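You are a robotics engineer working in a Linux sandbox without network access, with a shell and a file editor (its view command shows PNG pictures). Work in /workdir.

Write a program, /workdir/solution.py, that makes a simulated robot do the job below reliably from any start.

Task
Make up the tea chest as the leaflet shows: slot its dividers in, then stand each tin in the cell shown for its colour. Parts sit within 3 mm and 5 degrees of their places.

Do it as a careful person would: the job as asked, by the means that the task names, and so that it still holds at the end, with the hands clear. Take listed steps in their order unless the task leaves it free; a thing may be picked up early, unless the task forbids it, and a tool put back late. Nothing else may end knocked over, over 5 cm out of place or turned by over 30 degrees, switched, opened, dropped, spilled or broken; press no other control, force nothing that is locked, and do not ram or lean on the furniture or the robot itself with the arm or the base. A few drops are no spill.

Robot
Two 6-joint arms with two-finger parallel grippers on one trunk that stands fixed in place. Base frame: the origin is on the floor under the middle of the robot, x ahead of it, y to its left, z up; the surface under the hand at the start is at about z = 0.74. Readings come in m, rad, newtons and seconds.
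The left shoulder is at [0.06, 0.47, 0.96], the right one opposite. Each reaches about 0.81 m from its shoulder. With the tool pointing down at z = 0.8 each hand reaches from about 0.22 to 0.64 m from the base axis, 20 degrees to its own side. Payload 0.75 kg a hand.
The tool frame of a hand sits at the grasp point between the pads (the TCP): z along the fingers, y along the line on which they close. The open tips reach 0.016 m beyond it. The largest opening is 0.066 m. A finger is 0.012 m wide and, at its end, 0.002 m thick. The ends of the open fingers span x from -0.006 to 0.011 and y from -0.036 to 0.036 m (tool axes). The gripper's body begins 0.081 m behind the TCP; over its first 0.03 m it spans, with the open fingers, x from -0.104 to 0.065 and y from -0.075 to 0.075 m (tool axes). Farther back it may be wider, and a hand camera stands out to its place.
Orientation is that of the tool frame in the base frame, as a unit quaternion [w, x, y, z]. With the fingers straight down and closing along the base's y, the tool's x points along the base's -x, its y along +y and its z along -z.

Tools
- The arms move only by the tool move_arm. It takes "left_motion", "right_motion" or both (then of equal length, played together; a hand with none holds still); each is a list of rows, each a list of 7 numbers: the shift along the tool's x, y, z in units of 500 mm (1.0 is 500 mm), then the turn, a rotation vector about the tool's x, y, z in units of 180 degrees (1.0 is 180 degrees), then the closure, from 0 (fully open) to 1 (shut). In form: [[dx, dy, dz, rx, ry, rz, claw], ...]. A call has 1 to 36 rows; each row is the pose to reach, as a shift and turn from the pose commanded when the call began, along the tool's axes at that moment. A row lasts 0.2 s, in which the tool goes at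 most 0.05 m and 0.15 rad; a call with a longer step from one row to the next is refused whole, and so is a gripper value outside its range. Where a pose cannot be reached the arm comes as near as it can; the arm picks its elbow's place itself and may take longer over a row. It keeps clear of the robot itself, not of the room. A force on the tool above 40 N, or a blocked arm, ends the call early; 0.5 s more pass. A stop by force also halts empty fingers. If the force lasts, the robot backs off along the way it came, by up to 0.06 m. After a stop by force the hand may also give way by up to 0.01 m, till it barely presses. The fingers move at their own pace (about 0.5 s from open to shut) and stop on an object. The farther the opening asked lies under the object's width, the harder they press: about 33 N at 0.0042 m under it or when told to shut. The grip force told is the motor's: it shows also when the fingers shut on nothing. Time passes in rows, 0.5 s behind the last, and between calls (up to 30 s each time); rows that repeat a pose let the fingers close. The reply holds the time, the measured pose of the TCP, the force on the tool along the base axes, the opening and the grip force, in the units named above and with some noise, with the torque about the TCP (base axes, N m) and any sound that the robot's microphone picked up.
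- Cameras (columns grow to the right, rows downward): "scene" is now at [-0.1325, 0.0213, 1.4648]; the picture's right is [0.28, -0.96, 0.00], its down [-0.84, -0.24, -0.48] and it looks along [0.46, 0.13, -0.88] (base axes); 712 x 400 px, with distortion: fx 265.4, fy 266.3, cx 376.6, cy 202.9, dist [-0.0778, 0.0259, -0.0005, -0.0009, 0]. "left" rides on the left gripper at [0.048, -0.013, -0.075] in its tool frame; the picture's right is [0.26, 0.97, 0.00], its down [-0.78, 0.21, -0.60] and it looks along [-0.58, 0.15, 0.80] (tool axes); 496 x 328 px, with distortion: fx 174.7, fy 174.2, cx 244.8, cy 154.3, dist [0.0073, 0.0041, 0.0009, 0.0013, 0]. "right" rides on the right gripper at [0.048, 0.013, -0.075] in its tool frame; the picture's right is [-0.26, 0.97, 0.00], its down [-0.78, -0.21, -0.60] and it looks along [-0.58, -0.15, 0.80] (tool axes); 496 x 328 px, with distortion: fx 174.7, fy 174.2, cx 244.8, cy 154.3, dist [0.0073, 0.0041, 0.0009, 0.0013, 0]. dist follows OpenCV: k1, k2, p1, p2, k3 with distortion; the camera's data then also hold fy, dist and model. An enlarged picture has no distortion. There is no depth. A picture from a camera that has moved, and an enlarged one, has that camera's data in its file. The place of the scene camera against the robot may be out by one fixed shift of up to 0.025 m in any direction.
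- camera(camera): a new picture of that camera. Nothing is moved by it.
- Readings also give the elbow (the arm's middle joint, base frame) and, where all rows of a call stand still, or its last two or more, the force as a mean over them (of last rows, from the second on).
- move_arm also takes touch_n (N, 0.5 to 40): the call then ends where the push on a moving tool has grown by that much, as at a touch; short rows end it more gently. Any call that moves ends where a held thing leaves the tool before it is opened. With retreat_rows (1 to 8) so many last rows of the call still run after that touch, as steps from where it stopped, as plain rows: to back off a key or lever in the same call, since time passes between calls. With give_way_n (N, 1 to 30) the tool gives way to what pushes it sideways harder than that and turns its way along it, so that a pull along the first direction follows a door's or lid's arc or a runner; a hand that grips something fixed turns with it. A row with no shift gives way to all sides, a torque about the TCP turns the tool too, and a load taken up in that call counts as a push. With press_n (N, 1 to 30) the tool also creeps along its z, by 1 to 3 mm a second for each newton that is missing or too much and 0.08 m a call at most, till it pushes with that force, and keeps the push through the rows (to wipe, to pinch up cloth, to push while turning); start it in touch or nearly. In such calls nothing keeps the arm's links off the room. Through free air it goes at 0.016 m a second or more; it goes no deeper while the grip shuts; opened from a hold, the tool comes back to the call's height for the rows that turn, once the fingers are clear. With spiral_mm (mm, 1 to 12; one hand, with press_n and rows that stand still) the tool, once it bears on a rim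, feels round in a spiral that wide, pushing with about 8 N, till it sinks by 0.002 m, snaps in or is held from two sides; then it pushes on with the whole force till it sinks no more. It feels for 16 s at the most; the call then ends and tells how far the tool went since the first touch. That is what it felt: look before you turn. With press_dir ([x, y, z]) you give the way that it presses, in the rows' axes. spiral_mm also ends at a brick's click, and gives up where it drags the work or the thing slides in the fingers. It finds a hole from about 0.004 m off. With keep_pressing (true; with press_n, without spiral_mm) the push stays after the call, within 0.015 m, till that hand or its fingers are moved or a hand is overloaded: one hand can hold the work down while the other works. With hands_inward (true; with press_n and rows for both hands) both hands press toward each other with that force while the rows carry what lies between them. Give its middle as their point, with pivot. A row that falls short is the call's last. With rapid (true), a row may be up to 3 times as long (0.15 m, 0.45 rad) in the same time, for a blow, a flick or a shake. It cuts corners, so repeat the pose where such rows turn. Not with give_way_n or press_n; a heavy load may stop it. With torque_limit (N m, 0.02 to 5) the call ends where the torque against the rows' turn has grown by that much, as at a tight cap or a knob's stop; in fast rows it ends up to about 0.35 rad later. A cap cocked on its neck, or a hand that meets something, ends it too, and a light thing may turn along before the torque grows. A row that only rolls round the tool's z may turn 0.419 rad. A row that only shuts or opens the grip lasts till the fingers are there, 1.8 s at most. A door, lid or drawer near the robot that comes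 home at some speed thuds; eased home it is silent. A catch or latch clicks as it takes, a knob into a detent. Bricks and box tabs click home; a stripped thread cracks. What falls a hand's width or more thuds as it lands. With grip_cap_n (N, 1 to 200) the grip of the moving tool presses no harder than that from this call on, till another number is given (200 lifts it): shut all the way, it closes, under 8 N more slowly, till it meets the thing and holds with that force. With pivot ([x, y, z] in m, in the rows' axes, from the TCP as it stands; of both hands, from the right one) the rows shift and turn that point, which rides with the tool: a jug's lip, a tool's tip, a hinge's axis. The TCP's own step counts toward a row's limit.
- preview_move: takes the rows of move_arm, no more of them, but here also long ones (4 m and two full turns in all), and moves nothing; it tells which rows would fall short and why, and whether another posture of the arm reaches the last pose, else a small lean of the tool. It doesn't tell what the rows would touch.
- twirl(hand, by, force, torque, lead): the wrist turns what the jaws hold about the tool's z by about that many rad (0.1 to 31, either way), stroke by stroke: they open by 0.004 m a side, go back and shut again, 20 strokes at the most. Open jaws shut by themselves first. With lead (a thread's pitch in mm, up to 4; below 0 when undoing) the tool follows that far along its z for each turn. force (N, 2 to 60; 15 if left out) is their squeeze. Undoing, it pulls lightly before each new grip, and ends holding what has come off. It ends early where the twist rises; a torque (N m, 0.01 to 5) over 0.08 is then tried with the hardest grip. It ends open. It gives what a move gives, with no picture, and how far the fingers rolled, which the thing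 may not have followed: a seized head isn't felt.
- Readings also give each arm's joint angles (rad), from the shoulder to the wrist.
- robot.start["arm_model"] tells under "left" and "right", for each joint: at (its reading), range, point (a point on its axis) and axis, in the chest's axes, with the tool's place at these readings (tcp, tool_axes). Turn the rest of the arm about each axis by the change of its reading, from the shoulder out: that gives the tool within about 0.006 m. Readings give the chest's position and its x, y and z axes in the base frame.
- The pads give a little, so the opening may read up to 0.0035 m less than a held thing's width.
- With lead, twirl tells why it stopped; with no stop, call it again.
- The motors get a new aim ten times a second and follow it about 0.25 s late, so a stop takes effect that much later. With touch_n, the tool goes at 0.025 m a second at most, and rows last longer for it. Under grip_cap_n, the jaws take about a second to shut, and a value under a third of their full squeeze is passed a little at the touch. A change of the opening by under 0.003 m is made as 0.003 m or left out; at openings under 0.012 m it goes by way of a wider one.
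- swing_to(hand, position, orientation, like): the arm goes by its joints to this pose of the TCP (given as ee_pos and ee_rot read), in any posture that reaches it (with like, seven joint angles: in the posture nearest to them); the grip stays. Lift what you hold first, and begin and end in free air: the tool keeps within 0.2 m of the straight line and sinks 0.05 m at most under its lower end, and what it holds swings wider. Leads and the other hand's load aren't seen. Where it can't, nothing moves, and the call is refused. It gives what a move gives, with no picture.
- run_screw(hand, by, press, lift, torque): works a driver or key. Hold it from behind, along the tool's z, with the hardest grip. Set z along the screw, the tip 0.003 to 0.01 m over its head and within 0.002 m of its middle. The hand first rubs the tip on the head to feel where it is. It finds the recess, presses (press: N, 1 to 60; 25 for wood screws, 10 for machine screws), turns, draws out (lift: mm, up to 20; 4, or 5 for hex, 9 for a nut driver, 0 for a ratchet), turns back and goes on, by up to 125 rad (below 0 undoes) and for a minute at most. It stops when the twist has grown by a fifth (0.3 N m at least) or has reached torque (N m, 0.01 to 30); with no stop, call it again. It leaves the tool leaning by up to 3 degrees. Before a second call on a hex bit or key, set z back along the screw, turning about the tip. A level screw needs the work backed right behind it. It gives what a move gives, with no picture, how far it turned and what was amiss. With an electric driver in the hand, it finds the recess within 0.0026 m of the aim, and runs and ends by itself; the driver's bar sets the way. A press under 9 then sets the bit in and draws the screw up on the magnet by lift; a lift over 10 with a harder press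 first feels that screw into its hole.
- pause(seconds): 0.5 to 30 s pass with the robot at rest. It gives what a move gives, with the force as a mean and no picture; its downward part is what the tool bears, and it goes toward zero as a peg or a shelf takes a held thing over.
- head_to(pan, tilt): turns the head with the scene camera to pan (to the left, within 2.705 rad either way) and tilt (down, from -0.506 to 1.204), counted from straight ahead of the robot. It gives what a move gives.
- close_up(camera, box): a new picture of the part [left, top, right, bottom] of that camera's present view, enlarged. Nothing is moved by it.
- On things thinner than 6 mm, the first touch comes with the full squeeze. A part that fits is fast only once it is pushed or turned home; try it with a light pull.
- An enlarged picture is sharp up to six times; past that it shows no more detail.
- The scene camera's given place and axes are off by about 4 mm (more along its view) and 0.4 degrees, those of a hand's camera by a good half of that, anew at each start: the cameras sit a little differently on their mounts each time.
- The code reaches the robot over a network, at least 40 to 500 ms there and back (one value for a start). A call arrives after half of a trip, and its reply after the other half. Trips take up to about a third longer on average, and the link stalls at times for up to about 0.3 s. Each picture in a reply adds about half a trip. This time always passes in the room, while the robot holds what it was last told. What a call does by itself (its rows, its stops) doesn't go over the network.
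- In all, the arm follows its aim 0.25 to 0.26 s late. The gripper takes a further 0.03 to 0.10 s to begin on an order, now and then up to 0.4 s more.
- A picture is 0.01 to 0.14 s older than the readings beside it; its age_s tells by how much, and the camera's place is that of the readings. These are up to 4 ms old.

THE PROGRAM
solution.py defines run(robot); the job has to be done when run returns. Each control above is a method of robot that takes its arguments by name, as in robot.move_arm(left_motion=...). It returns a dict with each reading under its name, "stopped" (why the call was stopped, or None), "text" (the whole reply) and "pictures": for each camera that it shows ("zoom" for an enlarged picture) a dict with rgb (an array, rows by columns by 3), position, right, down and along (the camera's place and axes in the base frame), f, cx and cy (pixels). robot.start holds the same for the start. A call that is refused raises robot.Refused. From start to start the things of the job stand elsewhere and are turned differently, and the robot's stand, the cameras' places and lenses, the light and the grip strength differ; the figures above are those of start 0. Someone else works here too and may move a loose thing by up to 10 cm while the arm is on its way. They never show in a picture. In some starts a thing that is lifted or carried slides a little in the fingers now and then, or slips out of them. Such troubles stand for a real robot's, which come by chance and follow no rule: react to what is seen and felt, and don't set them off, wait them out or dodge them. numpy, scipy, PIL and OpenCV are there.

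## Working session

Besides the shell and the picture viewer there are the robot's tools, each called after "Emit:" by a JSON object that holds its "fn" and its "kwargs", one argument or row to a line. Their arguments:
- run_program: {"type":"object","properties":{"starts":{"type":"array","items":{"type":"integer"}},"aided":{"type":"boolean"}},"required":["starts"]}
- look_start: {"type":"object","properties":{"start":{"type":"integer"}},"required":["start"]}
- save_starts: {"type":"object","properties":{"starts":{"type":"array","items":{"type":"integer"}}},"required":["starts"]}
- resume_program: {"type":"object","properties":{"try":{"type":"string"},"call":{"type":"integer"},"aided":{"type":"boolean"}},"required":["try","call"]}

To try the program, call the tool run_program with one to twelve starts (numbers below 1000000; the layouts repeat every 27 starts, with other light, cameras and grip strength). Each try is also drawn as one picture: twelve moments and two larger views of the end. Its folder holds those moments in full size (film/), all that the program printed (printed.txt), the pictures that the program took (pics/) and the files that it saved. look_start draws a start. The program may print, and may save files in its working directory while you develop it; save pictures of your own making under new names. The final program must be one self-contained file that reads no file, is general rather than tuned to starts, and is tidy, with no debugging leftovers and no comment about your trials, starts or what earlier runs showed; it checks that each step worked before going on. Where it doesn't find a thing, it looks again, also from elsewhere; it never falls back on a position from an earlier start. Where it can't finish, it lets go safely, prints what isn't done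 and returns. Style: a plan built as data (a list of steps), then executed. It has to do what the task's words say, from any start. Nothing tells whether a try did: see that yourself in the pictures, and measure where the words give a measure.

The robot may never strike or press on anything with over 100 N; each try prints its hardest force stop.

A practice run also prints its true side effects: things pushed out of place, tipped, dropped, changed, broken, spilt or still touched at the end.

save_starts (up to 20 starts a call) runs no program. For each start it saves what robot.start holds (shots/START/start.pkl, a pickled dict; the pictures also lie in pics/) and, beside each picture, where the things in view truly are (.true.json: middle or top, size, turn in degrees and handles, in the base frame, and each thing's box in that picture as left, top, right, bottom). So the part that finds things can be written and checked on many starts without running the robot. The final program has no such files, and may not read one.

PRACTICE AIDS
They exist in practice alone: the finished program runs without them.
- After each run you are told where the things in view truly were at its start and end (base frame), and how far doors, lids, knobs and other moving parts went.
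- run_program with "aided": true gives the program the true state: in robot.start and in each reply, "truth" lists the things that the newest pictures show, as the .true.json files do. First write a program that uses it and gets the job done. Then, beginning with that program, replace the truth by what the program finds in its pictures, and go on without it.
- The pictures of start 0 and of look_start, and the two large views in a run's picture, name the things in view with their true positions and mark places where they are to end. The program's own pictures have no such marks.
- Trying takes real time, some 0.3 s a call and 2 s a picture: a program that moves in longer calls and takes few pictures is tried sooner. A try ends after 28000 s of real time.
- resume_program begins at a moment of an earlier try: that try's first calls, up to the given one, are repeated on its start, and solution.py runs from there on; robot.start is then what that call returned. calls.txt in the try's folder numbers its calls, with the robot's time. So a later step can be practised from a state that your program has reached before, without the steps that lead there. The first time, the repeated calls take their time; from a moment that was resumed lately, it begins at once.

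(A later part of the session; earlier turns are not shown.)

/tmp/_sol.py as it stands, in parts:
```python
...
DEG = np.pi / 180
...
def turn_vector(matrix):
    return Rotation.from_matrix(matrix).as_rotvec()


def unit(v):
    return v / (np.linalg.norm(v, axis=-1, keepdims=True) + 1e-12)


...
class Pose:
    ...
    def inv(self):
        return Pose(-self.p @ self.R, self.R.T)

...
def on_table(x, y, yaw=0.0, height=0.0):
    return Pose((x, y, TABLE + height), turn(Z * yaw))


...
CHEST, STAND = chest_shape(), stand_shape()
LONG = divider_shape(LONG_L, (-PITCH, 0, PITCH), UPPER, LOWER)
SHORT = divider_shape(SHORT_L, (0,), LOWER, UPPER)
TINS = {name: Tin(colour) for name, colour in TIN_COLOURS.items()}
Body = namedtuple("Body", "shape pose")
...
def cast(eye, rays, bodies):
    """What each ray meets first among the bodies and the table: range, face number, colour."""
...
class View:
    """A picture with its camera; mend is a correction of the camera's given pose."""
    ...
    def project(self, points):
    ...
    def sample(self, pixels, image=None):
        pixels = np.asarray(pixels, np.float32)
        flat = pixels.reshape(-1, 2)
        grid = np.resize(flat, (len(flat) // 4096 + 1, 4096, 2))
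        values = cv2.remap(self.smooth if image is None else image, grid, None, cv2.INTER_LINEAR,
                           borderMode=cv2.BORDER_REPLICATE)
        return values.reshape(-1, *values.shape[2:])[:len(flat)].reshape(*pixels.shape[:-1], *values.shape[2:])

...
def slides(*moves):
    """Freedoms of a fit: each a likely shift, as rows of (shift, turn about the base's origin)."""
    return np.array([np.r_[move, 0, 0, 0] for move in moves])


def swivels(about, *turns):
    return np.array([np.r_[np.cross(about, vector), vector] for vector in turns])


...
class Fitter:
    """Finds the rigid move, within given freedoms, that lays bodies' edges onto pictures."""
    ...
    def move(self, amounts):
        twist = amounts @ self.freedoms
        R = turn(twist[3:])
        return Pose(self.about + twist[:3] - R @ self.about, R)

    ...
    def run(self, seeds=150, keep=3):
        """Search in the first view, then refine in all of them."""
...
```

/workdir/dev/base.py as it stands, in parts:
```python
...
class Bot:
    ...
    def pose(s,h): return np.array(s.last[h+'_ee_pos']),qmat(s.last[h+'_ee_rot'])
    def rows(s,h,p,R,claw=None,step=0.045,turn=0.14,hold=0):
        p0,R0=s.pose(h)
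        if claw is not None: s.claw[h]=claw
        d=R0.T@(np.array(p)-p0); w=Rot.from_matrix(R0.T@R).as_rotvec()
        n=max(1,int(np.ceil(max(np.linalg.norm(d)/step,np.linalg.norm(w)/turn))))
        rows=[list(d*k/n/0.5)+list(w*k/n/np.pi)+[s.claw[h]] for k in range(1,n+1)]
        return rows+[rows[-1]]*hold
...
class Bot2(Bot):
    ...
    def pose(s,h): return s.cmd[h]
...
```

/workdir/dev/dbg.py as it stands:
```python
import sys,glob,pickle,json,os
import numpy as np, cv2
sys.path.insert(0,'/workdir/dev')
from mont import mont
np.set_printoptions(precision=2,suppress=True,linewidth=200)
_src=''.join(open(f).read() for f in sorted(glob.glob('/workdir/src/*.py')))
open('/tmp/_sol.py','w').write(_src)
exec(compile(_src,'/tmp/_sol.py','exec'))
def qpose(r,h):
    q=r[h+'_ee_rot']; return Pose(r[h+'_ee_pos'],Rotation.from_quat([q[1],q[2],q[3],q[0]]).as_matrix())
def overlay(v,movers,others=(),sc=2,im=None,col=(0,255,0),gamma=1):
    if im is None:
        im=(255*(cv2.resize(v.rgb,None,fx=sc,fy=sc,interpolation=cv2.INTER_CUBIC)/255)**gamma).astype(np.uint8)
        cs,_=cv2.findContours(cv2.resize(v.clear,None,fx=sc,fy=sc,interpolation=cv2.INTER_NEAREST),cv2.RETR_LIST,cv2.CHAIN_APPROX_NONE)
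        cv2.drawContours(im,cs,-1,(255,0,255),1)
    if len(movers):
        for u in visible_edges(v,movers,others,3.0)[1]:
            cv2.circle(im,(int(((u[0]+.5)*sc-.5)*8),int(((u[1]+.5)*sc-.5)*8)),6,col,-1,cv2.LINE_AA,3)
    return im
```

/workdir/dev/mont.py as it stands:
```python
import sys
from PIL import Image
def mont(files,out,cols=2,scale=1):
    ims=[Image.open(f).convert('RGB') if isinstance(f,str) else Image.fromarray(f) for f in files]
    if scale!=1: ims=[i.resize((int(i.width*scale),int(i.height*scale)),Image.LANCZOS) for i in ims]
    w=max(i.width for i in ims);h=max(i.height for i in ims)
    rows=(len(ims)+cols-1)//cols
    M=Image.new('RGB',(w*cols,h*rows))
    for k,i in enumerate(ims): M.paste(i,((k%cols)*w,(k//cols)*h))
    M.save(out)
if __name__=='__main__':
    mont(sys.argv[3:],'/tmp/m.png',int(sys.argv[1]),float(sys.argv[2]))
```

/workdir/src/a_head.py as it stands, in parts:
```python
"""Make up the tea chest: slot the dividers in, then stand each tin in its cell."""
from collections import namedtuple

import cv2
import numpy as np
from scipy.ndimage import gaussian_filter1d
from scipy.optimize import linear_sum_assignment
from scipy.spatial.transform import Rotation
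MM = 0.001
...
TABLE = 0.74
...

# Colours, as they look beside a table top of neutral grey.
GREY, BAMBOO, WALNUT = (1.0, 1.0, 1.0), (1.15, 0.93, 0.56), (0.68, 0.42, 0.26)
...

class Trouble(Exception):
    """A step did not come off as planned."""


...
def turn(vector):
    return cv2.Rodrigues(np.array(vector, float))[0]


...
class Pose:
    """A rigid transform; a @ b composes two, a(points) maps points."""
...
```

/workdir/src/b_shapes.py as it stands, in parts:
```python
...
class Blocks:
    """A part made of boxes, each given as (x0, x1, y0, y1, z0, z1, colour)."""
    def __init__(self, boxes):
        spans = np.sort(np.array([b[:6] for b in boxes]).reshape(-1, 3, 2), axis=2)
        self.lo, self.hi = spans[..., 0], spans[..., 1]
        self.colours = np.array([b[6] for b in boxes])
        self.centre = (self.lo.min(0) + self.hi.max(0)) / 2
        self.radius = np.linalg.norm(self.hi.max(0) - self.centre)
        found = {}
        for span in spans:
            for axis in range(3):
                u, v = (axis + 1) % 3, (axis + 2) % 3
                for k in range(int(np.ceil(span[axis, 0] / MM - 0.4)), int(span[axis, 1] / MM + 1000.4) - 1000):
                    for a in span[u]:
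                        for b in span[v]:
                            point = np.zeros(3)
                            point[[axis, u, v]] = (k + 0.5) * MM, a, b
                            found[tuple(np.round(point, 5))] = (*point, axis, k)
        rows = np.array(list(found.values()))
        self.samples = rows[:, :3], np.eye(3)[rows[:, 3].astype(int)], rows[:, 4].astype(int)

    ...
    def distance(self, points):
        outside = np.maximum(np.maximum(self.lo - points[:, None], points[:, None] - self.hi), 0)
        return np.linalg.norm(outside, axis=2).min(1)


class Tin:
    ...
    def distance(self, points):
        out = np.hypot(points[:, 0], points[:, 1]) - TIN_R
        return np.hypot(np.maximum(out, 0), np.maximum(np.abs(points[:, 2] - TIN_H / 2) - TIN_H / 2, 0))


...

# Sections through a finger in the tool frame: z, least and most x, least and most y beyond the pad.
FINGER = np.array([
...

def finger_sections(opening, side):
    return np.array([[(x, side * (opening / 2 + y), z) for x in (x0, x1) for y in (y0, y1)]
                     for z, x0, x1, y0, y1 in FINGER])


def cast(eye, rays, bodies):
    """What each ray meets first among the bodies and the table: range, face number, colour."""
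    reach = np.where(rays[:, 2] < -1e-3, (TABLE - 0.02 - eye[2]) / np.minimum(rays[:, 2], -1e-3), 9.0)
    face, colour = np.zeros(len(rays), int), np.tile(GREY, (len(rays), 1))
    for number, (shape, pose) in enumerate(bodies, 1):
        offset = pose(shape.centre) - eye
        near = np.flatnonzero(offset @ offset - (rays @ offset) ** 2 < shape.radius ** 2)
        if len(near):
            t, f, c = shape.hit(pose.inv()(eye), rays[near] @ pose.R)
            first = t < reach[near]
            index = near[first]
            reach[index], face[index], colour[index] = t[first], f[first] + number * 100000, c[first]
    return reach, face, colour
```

View /tmp/m.png

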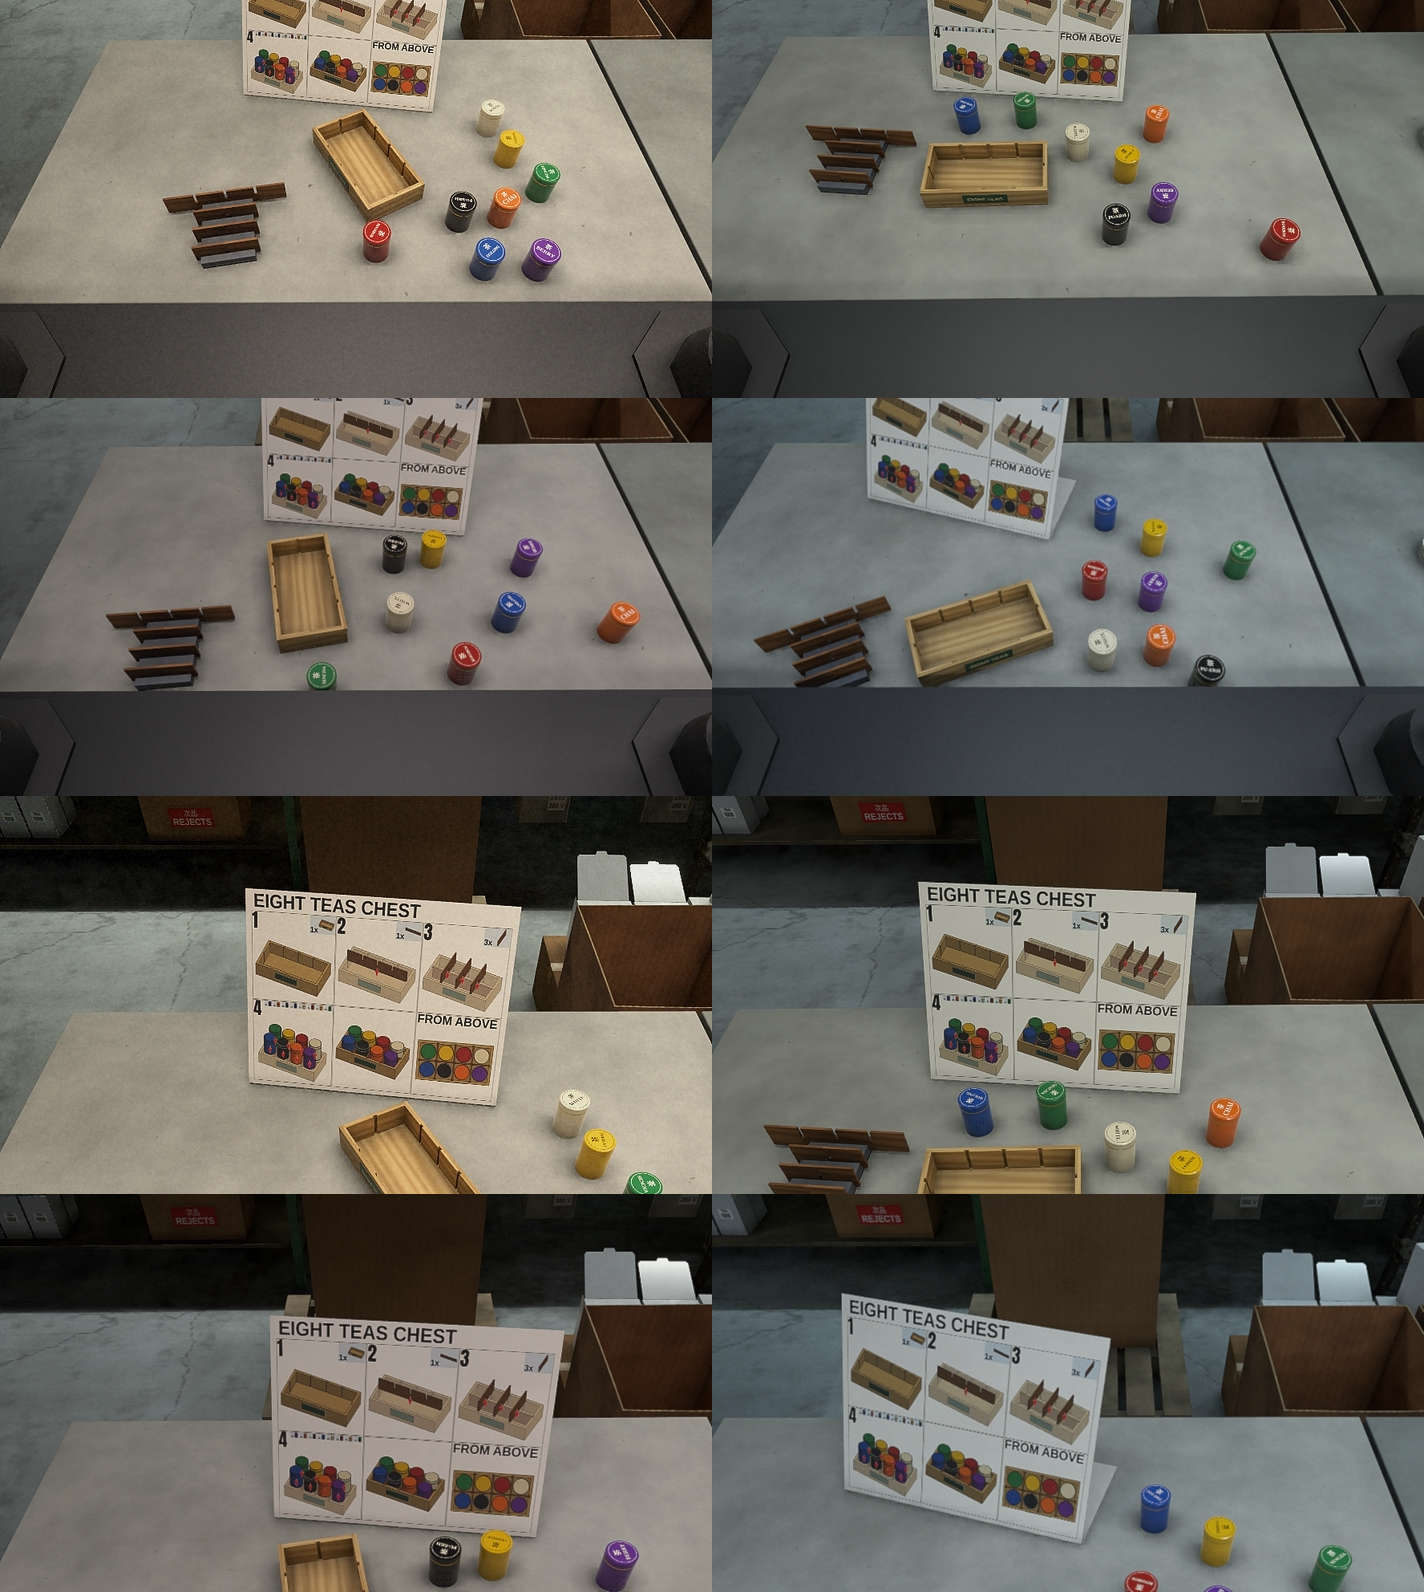

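```bash
cd /workdir && cat >> dev/dbg.py <<'E'

def truth_bodies(truth):
    out={}
    k=0
    for t in truth:
        n=t['name'];c=t['centre'];y=t['yaw']*DEG
        if 'chest' in n: out['chest']=Body(CHEST,on_table(*c[:2],y))
        elif 'stand' in n: out['stand']=Body(STAND,on_table(*c[:2],y))
        elif 'long' in n: out['long']=Body(LONG,on_table(*c[:2],y,c[2]-.76))
        elif 'short' in n: out[f'short{k}']=Body(SHORT,on_table(*c[:2],y,c[2]-.76));k+=1
        elif 'tin' in n and n.split()[0] in TINS: out[n.split()[0]]=Body(TINS[n.split()[0]],on_table(*c[:2]))
    return out
E
cat > /tmp/pal.py <<'E'
import sys; sys.path.insert(0,'dev')
from dbg import *
st={}
for s in range(12):
    log=pickle.load(open(f'runs/010_start{s}/log.pkl','rb'))
    r=log[-2][2]; v=View(r['pictures']['zoom']); B=truth_bodies(log[-3][2]['truth'])
    names=list(B); 
    # scene offset
    f=Fitter([v],[B[n] for n in names],np.vstack([slides(*np.eye(3)*.012),swivels(v.pose.p,*np.eye(3)*.4*DEG)])).run()
    print(s,len(names),round(f.score,2),(f.move(v.pose.p)-v.pose.p)*1000,(f.move(B['chest'].pose.p)-B['chest'].pose.p)*1000,turn_vector(f.move.R)/DEG, v.f)
    v.pose=f.move.inv()@v.pose
    uu,vv=np.meshgrid(np.arange(0,v.size[0],2),np.arange(0,v.size[1],2)); px=np.c_[uu.ravel(),vv.ravel()]
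    rays=unit(np.c_[(px-v.c)/v.f,np.ones(len(px))])@v.pose.R.T
    t,face,col=cast(v.pose.p,rays,list(B.values())); P=v.pose.p+rays*t[:,None]; rgb=v.sample(px)
    tab=(face==0)&(P[:,0]>.28)&(P[:,0]<.62)&(np.abs(P[:,1])<.45); white=np.median(rgb[tab],0)
    L=np.log((rgb+4)/(white+4)); F=np.c_[L[:,0]-L[:,1],L[:,2]-L[:,1],L[:,1]]
    st.setdefault('white',[]).append(np.r_[white,0,0,0])
    def add(n,m): 
        if m.sum()>8: st.setdefault(n,[]).append(np.r_[np.median(F[m],0),1.48*np.median(np.abs(F[m]-np.median(F[m],0)),0)])
    add('table',tab)
    for i,n in enumerate(names,1):
        m=((face+50000)//100000==i)&(P[:,0]>.26); top=(face%100000==1) if n in TINS else ((face-i*100000)%3==2)
        n=n.rstrip('012'); add(n+' top',m&top); add(n+' side',m&~top)
    if s in(0,5):
        G=v.smooth.mean(2)[:,356]; k=np.argmin(np.diff(G)[250:])+250; d=v.pose.R@np.r_[([356,k]-v.c)/v.f,1]
        print('plate edge',[(z,round((v.pose.p+d*(z-v.pose.p[2])/d[2])[0],3)) for z in(.74,.8,.84,.88)])
for n in sorted(st): a=np.array(st[n]); print(n.ljust(12),a[:,:3].mean(0),a[:,:3].std(0),a[:,3:].mean(0),np.exp(a[:,2].mean()+np.array([a[:,0].mean(),0,a[:,1].mean()])) if n!='white' else '')
E
python /tmp/pal.py
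```

```text
0 13 0.75 [-8.37  8.12  7.29] [-8.35 10.    7.24] [-0.02  0.01  0.2 ] [482.2 482.2]
plate edge [(0.74, np.float64(0.221)), (0.8, np.float64(0.194)), (0.84, np.float64(0.176)), (0.88, np.float64(0.158))]
1 13 0.77 [-18.13  -2.47  11.02] [-13.34  -1.67  13.94] [-0.11 -0.37  0.29] [481.9 481.9]
2 14 0.79 [-9.95 -4.59 13.09] [-6.87 -4.4  15.52] [-0.34 -0.34  0.46] [481.2 481.2]
3 14 0.78 [-6.38 13.74  6.12] [-2.89 14.09  8.32] [-0.08 -0.29  0.16] [482. 482.]
4 14 0.8 [ 0.61 -5.27 -0.67] [ 3.52 -4.81  1.25] [ 0.06 -0.23 -0.04] [481.7 481.7]
5 14 0.77 [ 2.76 14.49  4.26] [8.23 5.27 7.11] [-0.72 -0.43  0.  ] [482. 482.]
plate edge [(0.74, np.float64(0.222)), (0.8, np.float64(0.194)), (0.84, np.float64(0.176)), (0.88, np.float64(0.157))]
6 14 0.8 [ -0.25 -10.99   9.9 ] [ 1.32 -7.67 11.36] [ 0.02 -0.14  0.29] [482.2 482.2]
7 13 0.75 [12.57 -1.68  3.57] [10.9  -3.04  2.31] [ 0.01  0.13 -0.15] [483.4 483.4]
8 13 0.76 [-6.33 14.18  6.01] [-1.46 15.24  9.03] [-0.02 -0.38  0.16] [482.3 482.3]
9 14 0.72 [ 4.96 17.07  7.19] [10.42 15.76 10.12] [-0.11 -0.43  0.02] [482.1 482.1]
10 14 0.8 [-14.77   4.4   11.23] [-8.55 10.04 16.33] [ 0.07 -0.56  0.53] [480.7 480.7]
11 13 0.78 [ 7.69 -6.58  7.62] [10.94 -9.92 10.18] [-0.08 -0.26 -0.25] [483.2 483.2]
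black side   [ 0.01 -0.02 -1.12] [0.01 0.01 0.18] [0.02 0.02 0.25] [0.33 0.32 0.32]
black top    [ 0.02 -0.01 -0.7 ] [0.01 0.01 0.08] [0.02 0.02 0.53] [0.5  0.49 0.49]
blue side    [-0.2   0.42 -0.92] [0.07 0.09 0.04] [0.11 0.11 0.18] [0.33 0.4  0.61]
blue top     [-0.25  0.48 -0.42] [0.03 0.02 0.04] [0.15 0.16 0.23] [0.51 0.66 1.07]
chest side   [ 0.24 -0.44 -0.72] [0.03 0.03 0.09] [0.09 0.14 0.19] [0.62 0.48 0.31]
chest top    [ 0.19 -0.33 -0.07] [0.01 0.01 0.03] [0.02 0.03 0.14] [1.12 0.93 0.67]
cream side   [ 0.06 -0.12 -0.27] [0.01 0.01 0.06] [0.02 0.02 0.16] [0.8  0.76 0.67]
cream top    [ 0.04 -0.08  0.29] [0.02 0.01 0.02] [0.01 0.01 0.07] [1.39 1.34 1.24]
green side   [-0.4  -0.31 -0.65] [0.07 0.04 0.05] [0.15 0.08 0.14] [0.35 0.52 0.38]
green top    [-0.45 -0.31 -0.12] [0.04 0.01 0.05] [0.24 0.12 0.12] [0.56 0.88 0.65]
long side    [ 0.35 -0.35 -1.29] [0.02 0.05 0.07] [0.05 0.08 0.27] [0.39 0.27 0.19]
long top     [ 0.23 -0.2  -0.6 ] [0.04 0.06 0.13] [0.06 0.07 0.21] [0.69 0.55 0.45]
orange side  [ 0.55 -0.41 -0.77] [0.06 0.1  0.07] [0.09 0.15 0.18] [0.8  0.46 0.31]
orange top   [ 0.51 -0.46 -0.16] [0.05 0.06 0.03] [0.15 0.26 0.15] [1.42 0.86 0.54]
purple side  [ 0.3   0.49 -1.06] [0.05 0.07 0.03] [0.08 0.14 0.22] [0.47 0.35 0.57]
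purple top   [ 0.32  0.55 -0.48] [0.02 0.03 0.04] [0.18 0.27 0.35] [0.85 0.62 1.08]
red side     [ 0.65 -0.04 -1.13] [0.13 0.01 0.06] [0.16 0.03 0.24] [0.62 0.32 0.31]
red top      [ 0.71 -0.06 -0.6 ] [0.06 0.01 0.09] [0.34 0.04 0.4 ] [1.12 0.55 0.52]
short side   [ 0.34 -0.29 -1.49] [0.04 0.08 0.16] [0.08 0.12 0.23] [0.32 0.23 0.17]
short top    [ 0.26 -0.2  -0.64] [0.02 0.03 0.07] [0.04 0.06 0.14] [0.68 0.53 0.43]
stand side   [-0.02  0.06 -1.05] [0.02 0.02 0.04] [0.02 0.04 0.13] [0.34 0.35 0.37]
stand top    [ 0.02  0.08 -0.71] [0.03 0.02 0.06] [0.05 0.04 0.11] [0.5  0.49 0.53]
table        [-0.  0.  0.] [0. 0. 0.] [0.   0.01 0.1 ] [1. 1. 1.]
white        [141.81 141.73 133.33] [16.6  15.14 15.12] [0. 0. 0.] 
yellow side  [ 0.21 -0.79 -0.38] [0.04 0.24 0.08] [0.03 0.21 0.15] [0.84 0.68 0.31]
yellow top   [ 0.2  -1.65  0.1 ] [0.03 0.22 0.03] [0.01 0.38 0.05] [1.36 1.11 0.21]
```

```bash
cd /workdir && python - <<'E'
s=open('src/a_head.py').read()
a=s.index("# Colours, as"); b=s.index("class Trouble")
s=s[:a]+'''# Colours of top faces, as they look beside a table top of neutral grey.
GREY, BAMBOO, WALNUT, SLATE = (1.0, 1.0, 1.0), (1.15, 0.93, 0.64), (0.62, 0.45, 0.34), (0.49, 0.49, 0.53)
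TIN_COLOURS = {
    "black": (0.38, 0.38, 0.38), "blue": (0.50, 0.65, 1.04), "cream": (1.38, 1.31, 1.18),
    "green": (0.56, 0.88, 0.64), "orange": (1.44, 0.84, 0.53), "purple": (0.85, 0.62, 1.05),
    "red": (1.10, 0.54, 0.51), "yellow": (1.35, 1.10, 0.33),
}

# The hand, in its tool frame. Sections through a finger: z, least and most x, least and most y beyond the pad.
WIDEST = 0.066
PAD = np.array([3.5, 0, 12]) * MM
FINGER = np.array([
    (16, -1.3, 8.4, 0.1, 2.2), (-20, -13.9, 15.8, 3.5, 17.2), (-36, -23, 21, 3, 23), (-43, -28, 27, 3, 24),
    (-49, -30, 29, 3, 24), (-55, -27, 27, 3, 24), (-59, -22, 22, 3, 24), (-72, -22, 22, 3, 24),
]) * MM
HAND_BOXES = np.array([
    (-32, 32, -75, 75, -105, -72), (33, 66, -28, 28, -90, -60),
    (-104, -20, -25, 25, -135, -81), (-35, 35, -35, 35, -230, -105),
]) * MM


'''+s[b:]
open('src/a_head.py','w').write(s)
s=open('src/b_shapes.py').read()
a=s.index("# Sections through"); b=s.index("def finger_sections")
s=s[:a]+'''# The robot's own base plate, and the leaflet's sheet with the foot behind it.
PLATE = Body(Blocks([(-0.1, 0.182, -0.65, 0.65, 0.80, 0.836, SLATE)]), Pose())
LEAFLET = Blocks([(-0.212, 0.212, 0, 0.1, 0, 0.27, GREY)])


'''+s[b:]
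s=s.replace('''def cast(''','''def box_points(box, spacing):
    """A lattice of points on a box's surface."""
    lines = [np.linspace(a, b, int((b - a) / spacing) + 2) for a, b in np.reshape(box, (3, 2))]
    points = np.stack(np.meshgrid(*lines), -1).reshape(-1, 3)
    return points[((points == box[::2]) | (points == box[1::2])).any(1)]


HAND_POINTS = np.vstack([box_points(box, 0.022) for box in HAND_BOXES])


def hand_points(opening):
    points = [HAND_POINTS]
    for side in (-1, 1):
        corners = finger_sections(opening, side)
        rings = np.vstack([np.linspace(corners[0], corners[1], 10), corners[2:]])
        points += [rings.reshape(-1, 3), (rings + rings[:, [2, 3, 0, 1]]).reshape(-1, 3) / 2]
    return np.vstack(points)


def clearance(points, bodies, enough=0.02):
    """How far the points keep from the table and the bodies, up to what is enough."""
    least = min(enough, points[:, 2].min() - TABLE)
    for shape, pose in bodies:
        near = points[np.linalg.norm(points - pose(shape.centre), axis=1) < shape.radius + enough]
        if len(near):
            least = min(least, shape.distance(pose.inv()(near)).min())
    return least


def cast(''')
# lazy edge samples
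s=s.replace('''        found = {}
        for span in spans:''','''        self.spans = spans

    @cached_property
    def samples(self):
        found = {}
        for span in self.spans:''').replace('''        self.samples = rows[:, :3], np.eye(3)[rows[:, 3].astype(int)], rows[:, 4].astype(int)''','''        return rows[:, :3], np.eye(3)[rows[:, 3].astype(int)], rows[:, 4].astype(int)''')
open('src/b_shapes.py','w').write(s)
s=open('src/a_head.py').read()
s=s.replace("from collections import namedtuple\n","from collections import namedtuple\nfrom functools import cached_property\n").replace("import linear_sum_assignment","import least_squares, linear_sum_assignment")
open('src/a_head.py','w').write(s)
E
cat > /tmp/lf.py <<'E'
import sys; sys.path.insert(0,'dev')
from dbg import *
ims=[]
for s in (1,3,5,9):
    log=pickle.load(open(f'runs/010_start{s}/log.pkl','rb'))
    v0=View(log[-2][2]['pictures']['zoom']); v=View(log[-1][2]['pictures']['zoom']); B=truth_bodies(log[-3][2]['truth'])
    f=Fitter([v0],list(B.values()),np.vstack([slides(*np.eye(3)*.012),swivels(v.pose.p,*np.eye(3)*.4*DEG)])).run()
    v.pose=f.move.inv()@v.pose
    L=[t for t in log[-3][2]['truth'] if t['name']=='leaflet'][0]; print(L)
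    P=on_table(*L['centre'][:2],L['yaw']*DEG)@Pose((0,0,L['centre'][2]-TABLE),turn(-X*float(sys.argv[1])*DEG))
    u,w=np.meshgrid(np.arange(-240,240,.6),np.arange(160,-160,-.6))
    im=v.sample(v.project(P(np.stack([u,0*u,w],-1)*MM))).astype(np.uint8)
    for x in range(-200,201,50): cv2.line(im,(int((x+240)/.6),0),(int((x+240)/.6),12),(255,0,0)); cv2.line(im,(int((x+240)/.6),520),(int((x+240)/.6),533),(255,0,0))
    for z in range(-150,151,50): cv2.line(im,(785,int((160-z)/.6)),(800,int((160-z)/.6)),(255,0,0))
    ims.append(im)
mont(ims,'/tmp/m.png',2)
E
python /tmp/lf.py 20
```

```text
Traceback (most recent call last):
  File "/tmp/lf.py", line 9, in <module>
    L=[t for t in log[-3][2]['truth'] if t['name']=='leaflet'][0]; print(L)
      ~~~~~~~~~~~~~~~~~~~~~~~~~~~~~~~~~~~~~~~~~~~~~~~~~~~~~~~~^^^
IndexError: list index out of range
```

View /tmp/m.png

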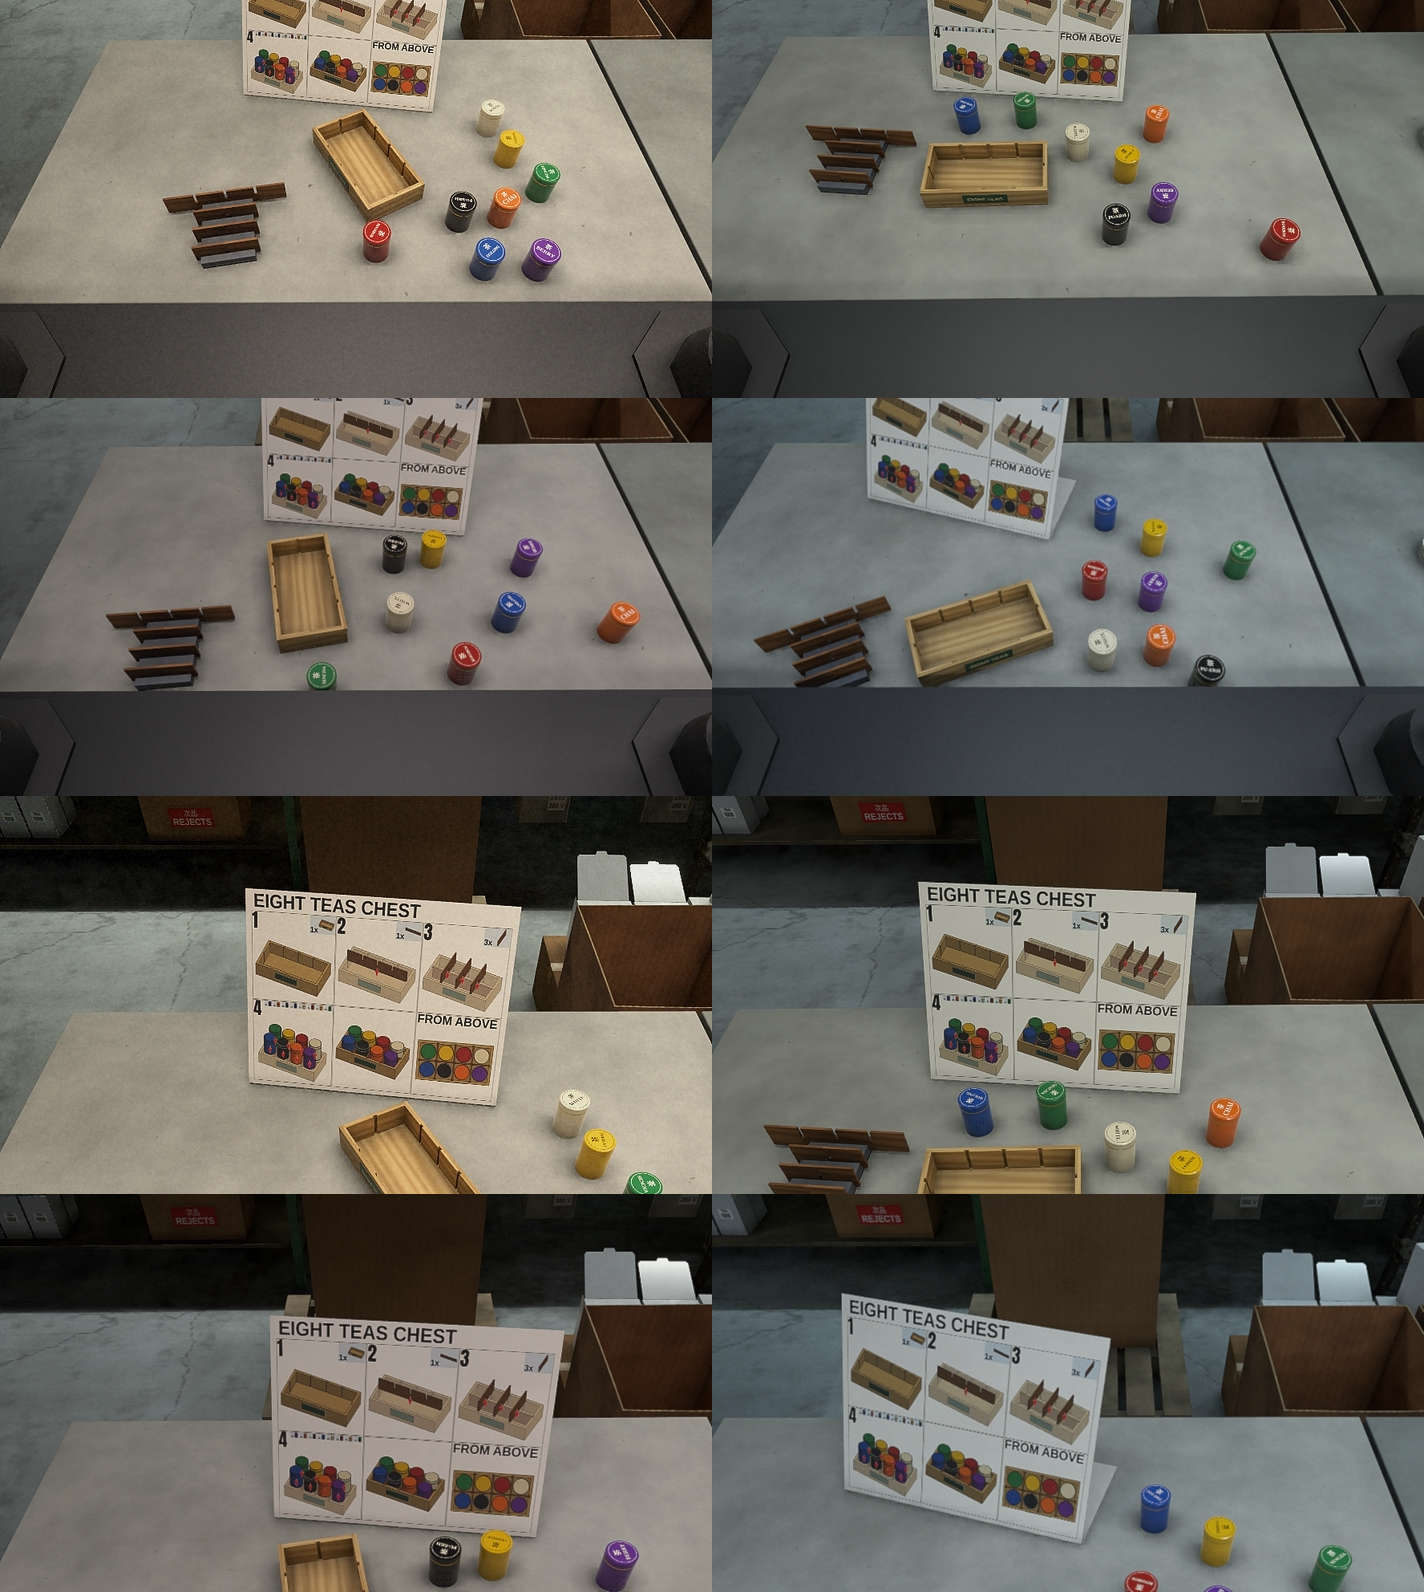

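```bash
cd /workdir && sed -i "s/L=\[t for t in log\[-3\]\[2\]\['truth'\]/L=[t for e in log for t in e[2].get('truth',[])/" /tmp/lf.py && python /tmp/lf.py 15 && python -c "
from PIL import Image
i=Image.open('/tmp/m.png'); i.resize((1400,int(i.height*1400/i.width))).save('/tmp/m2.png')"
```

```text
{'name': 'leaflet', 'centre': [0.73, -0.116, 0.873], 'size': [0.42, 0.193, 0.265], 'yaw': -90.0, 'tilt': 0, 'foot_top_z': [0.74, 1.005]}
{'name': 'leaflet', 'centre': [0.726, 0.159, 0.873], 'size': [0.42, 0.193, 0.265], 'yaw': -89.0, 'tilt': 0, 'foot_top_z': [0.74, 1.005]}
{'name': 'leaflet', 'centre': [0.679, -0.028, 0.873], 'size': [0.42, 0.193, 0.265], 'yaw': -97.0, 'tilt': 0, 'foot_top_z': [0.74, 1.005]}
{'name': 'leaflet', 'centre': [0.696, 0.198, 0.873], 'size': [0.42, 0.193, 0.265], 'yaw': -107.0, 'tilt': 0, 'foot_top_z': [0.74, 1.005]}
```

View /tmp/m2.png

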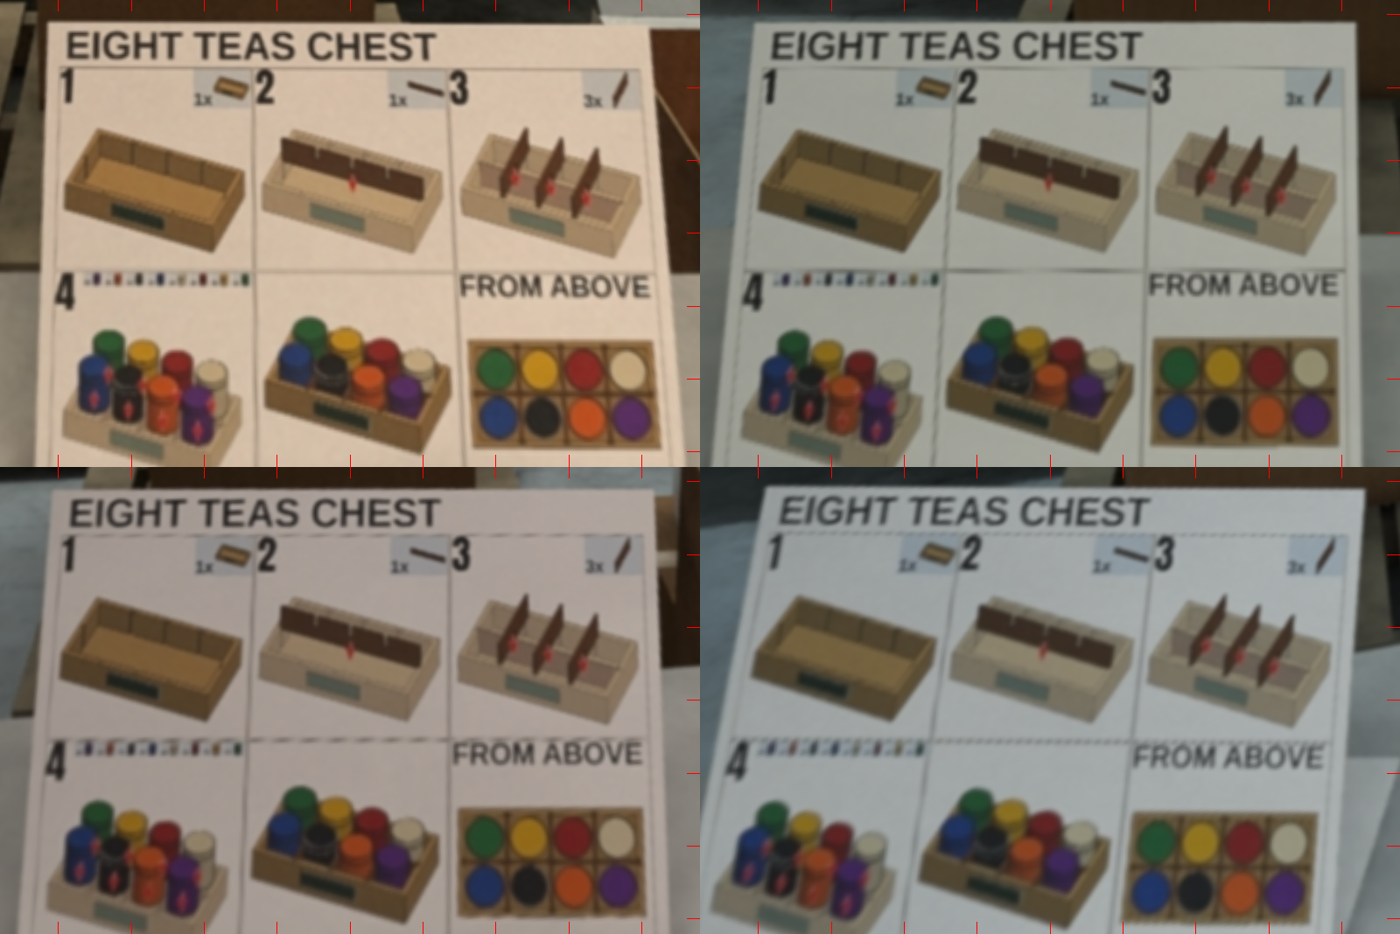

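```bash
cd /workdir && sed -i "s/@Pose((0,0,L\['centre'\]\[2\]-TABLE),turn(-X\*float(sys.argv\[1\])\*DEG))/@Pose((0,-float(sys.argv[2]),0),turn(-X*float(sys.argv[1])*DEG))@Pose((0,0,.15))/; s/for s in (1,3,5,9)/for s in (1,9)/" /tmp/lf.py && python /tmp/lf.py 30 0.09 >/dev/null
```

```text
(no output)
```

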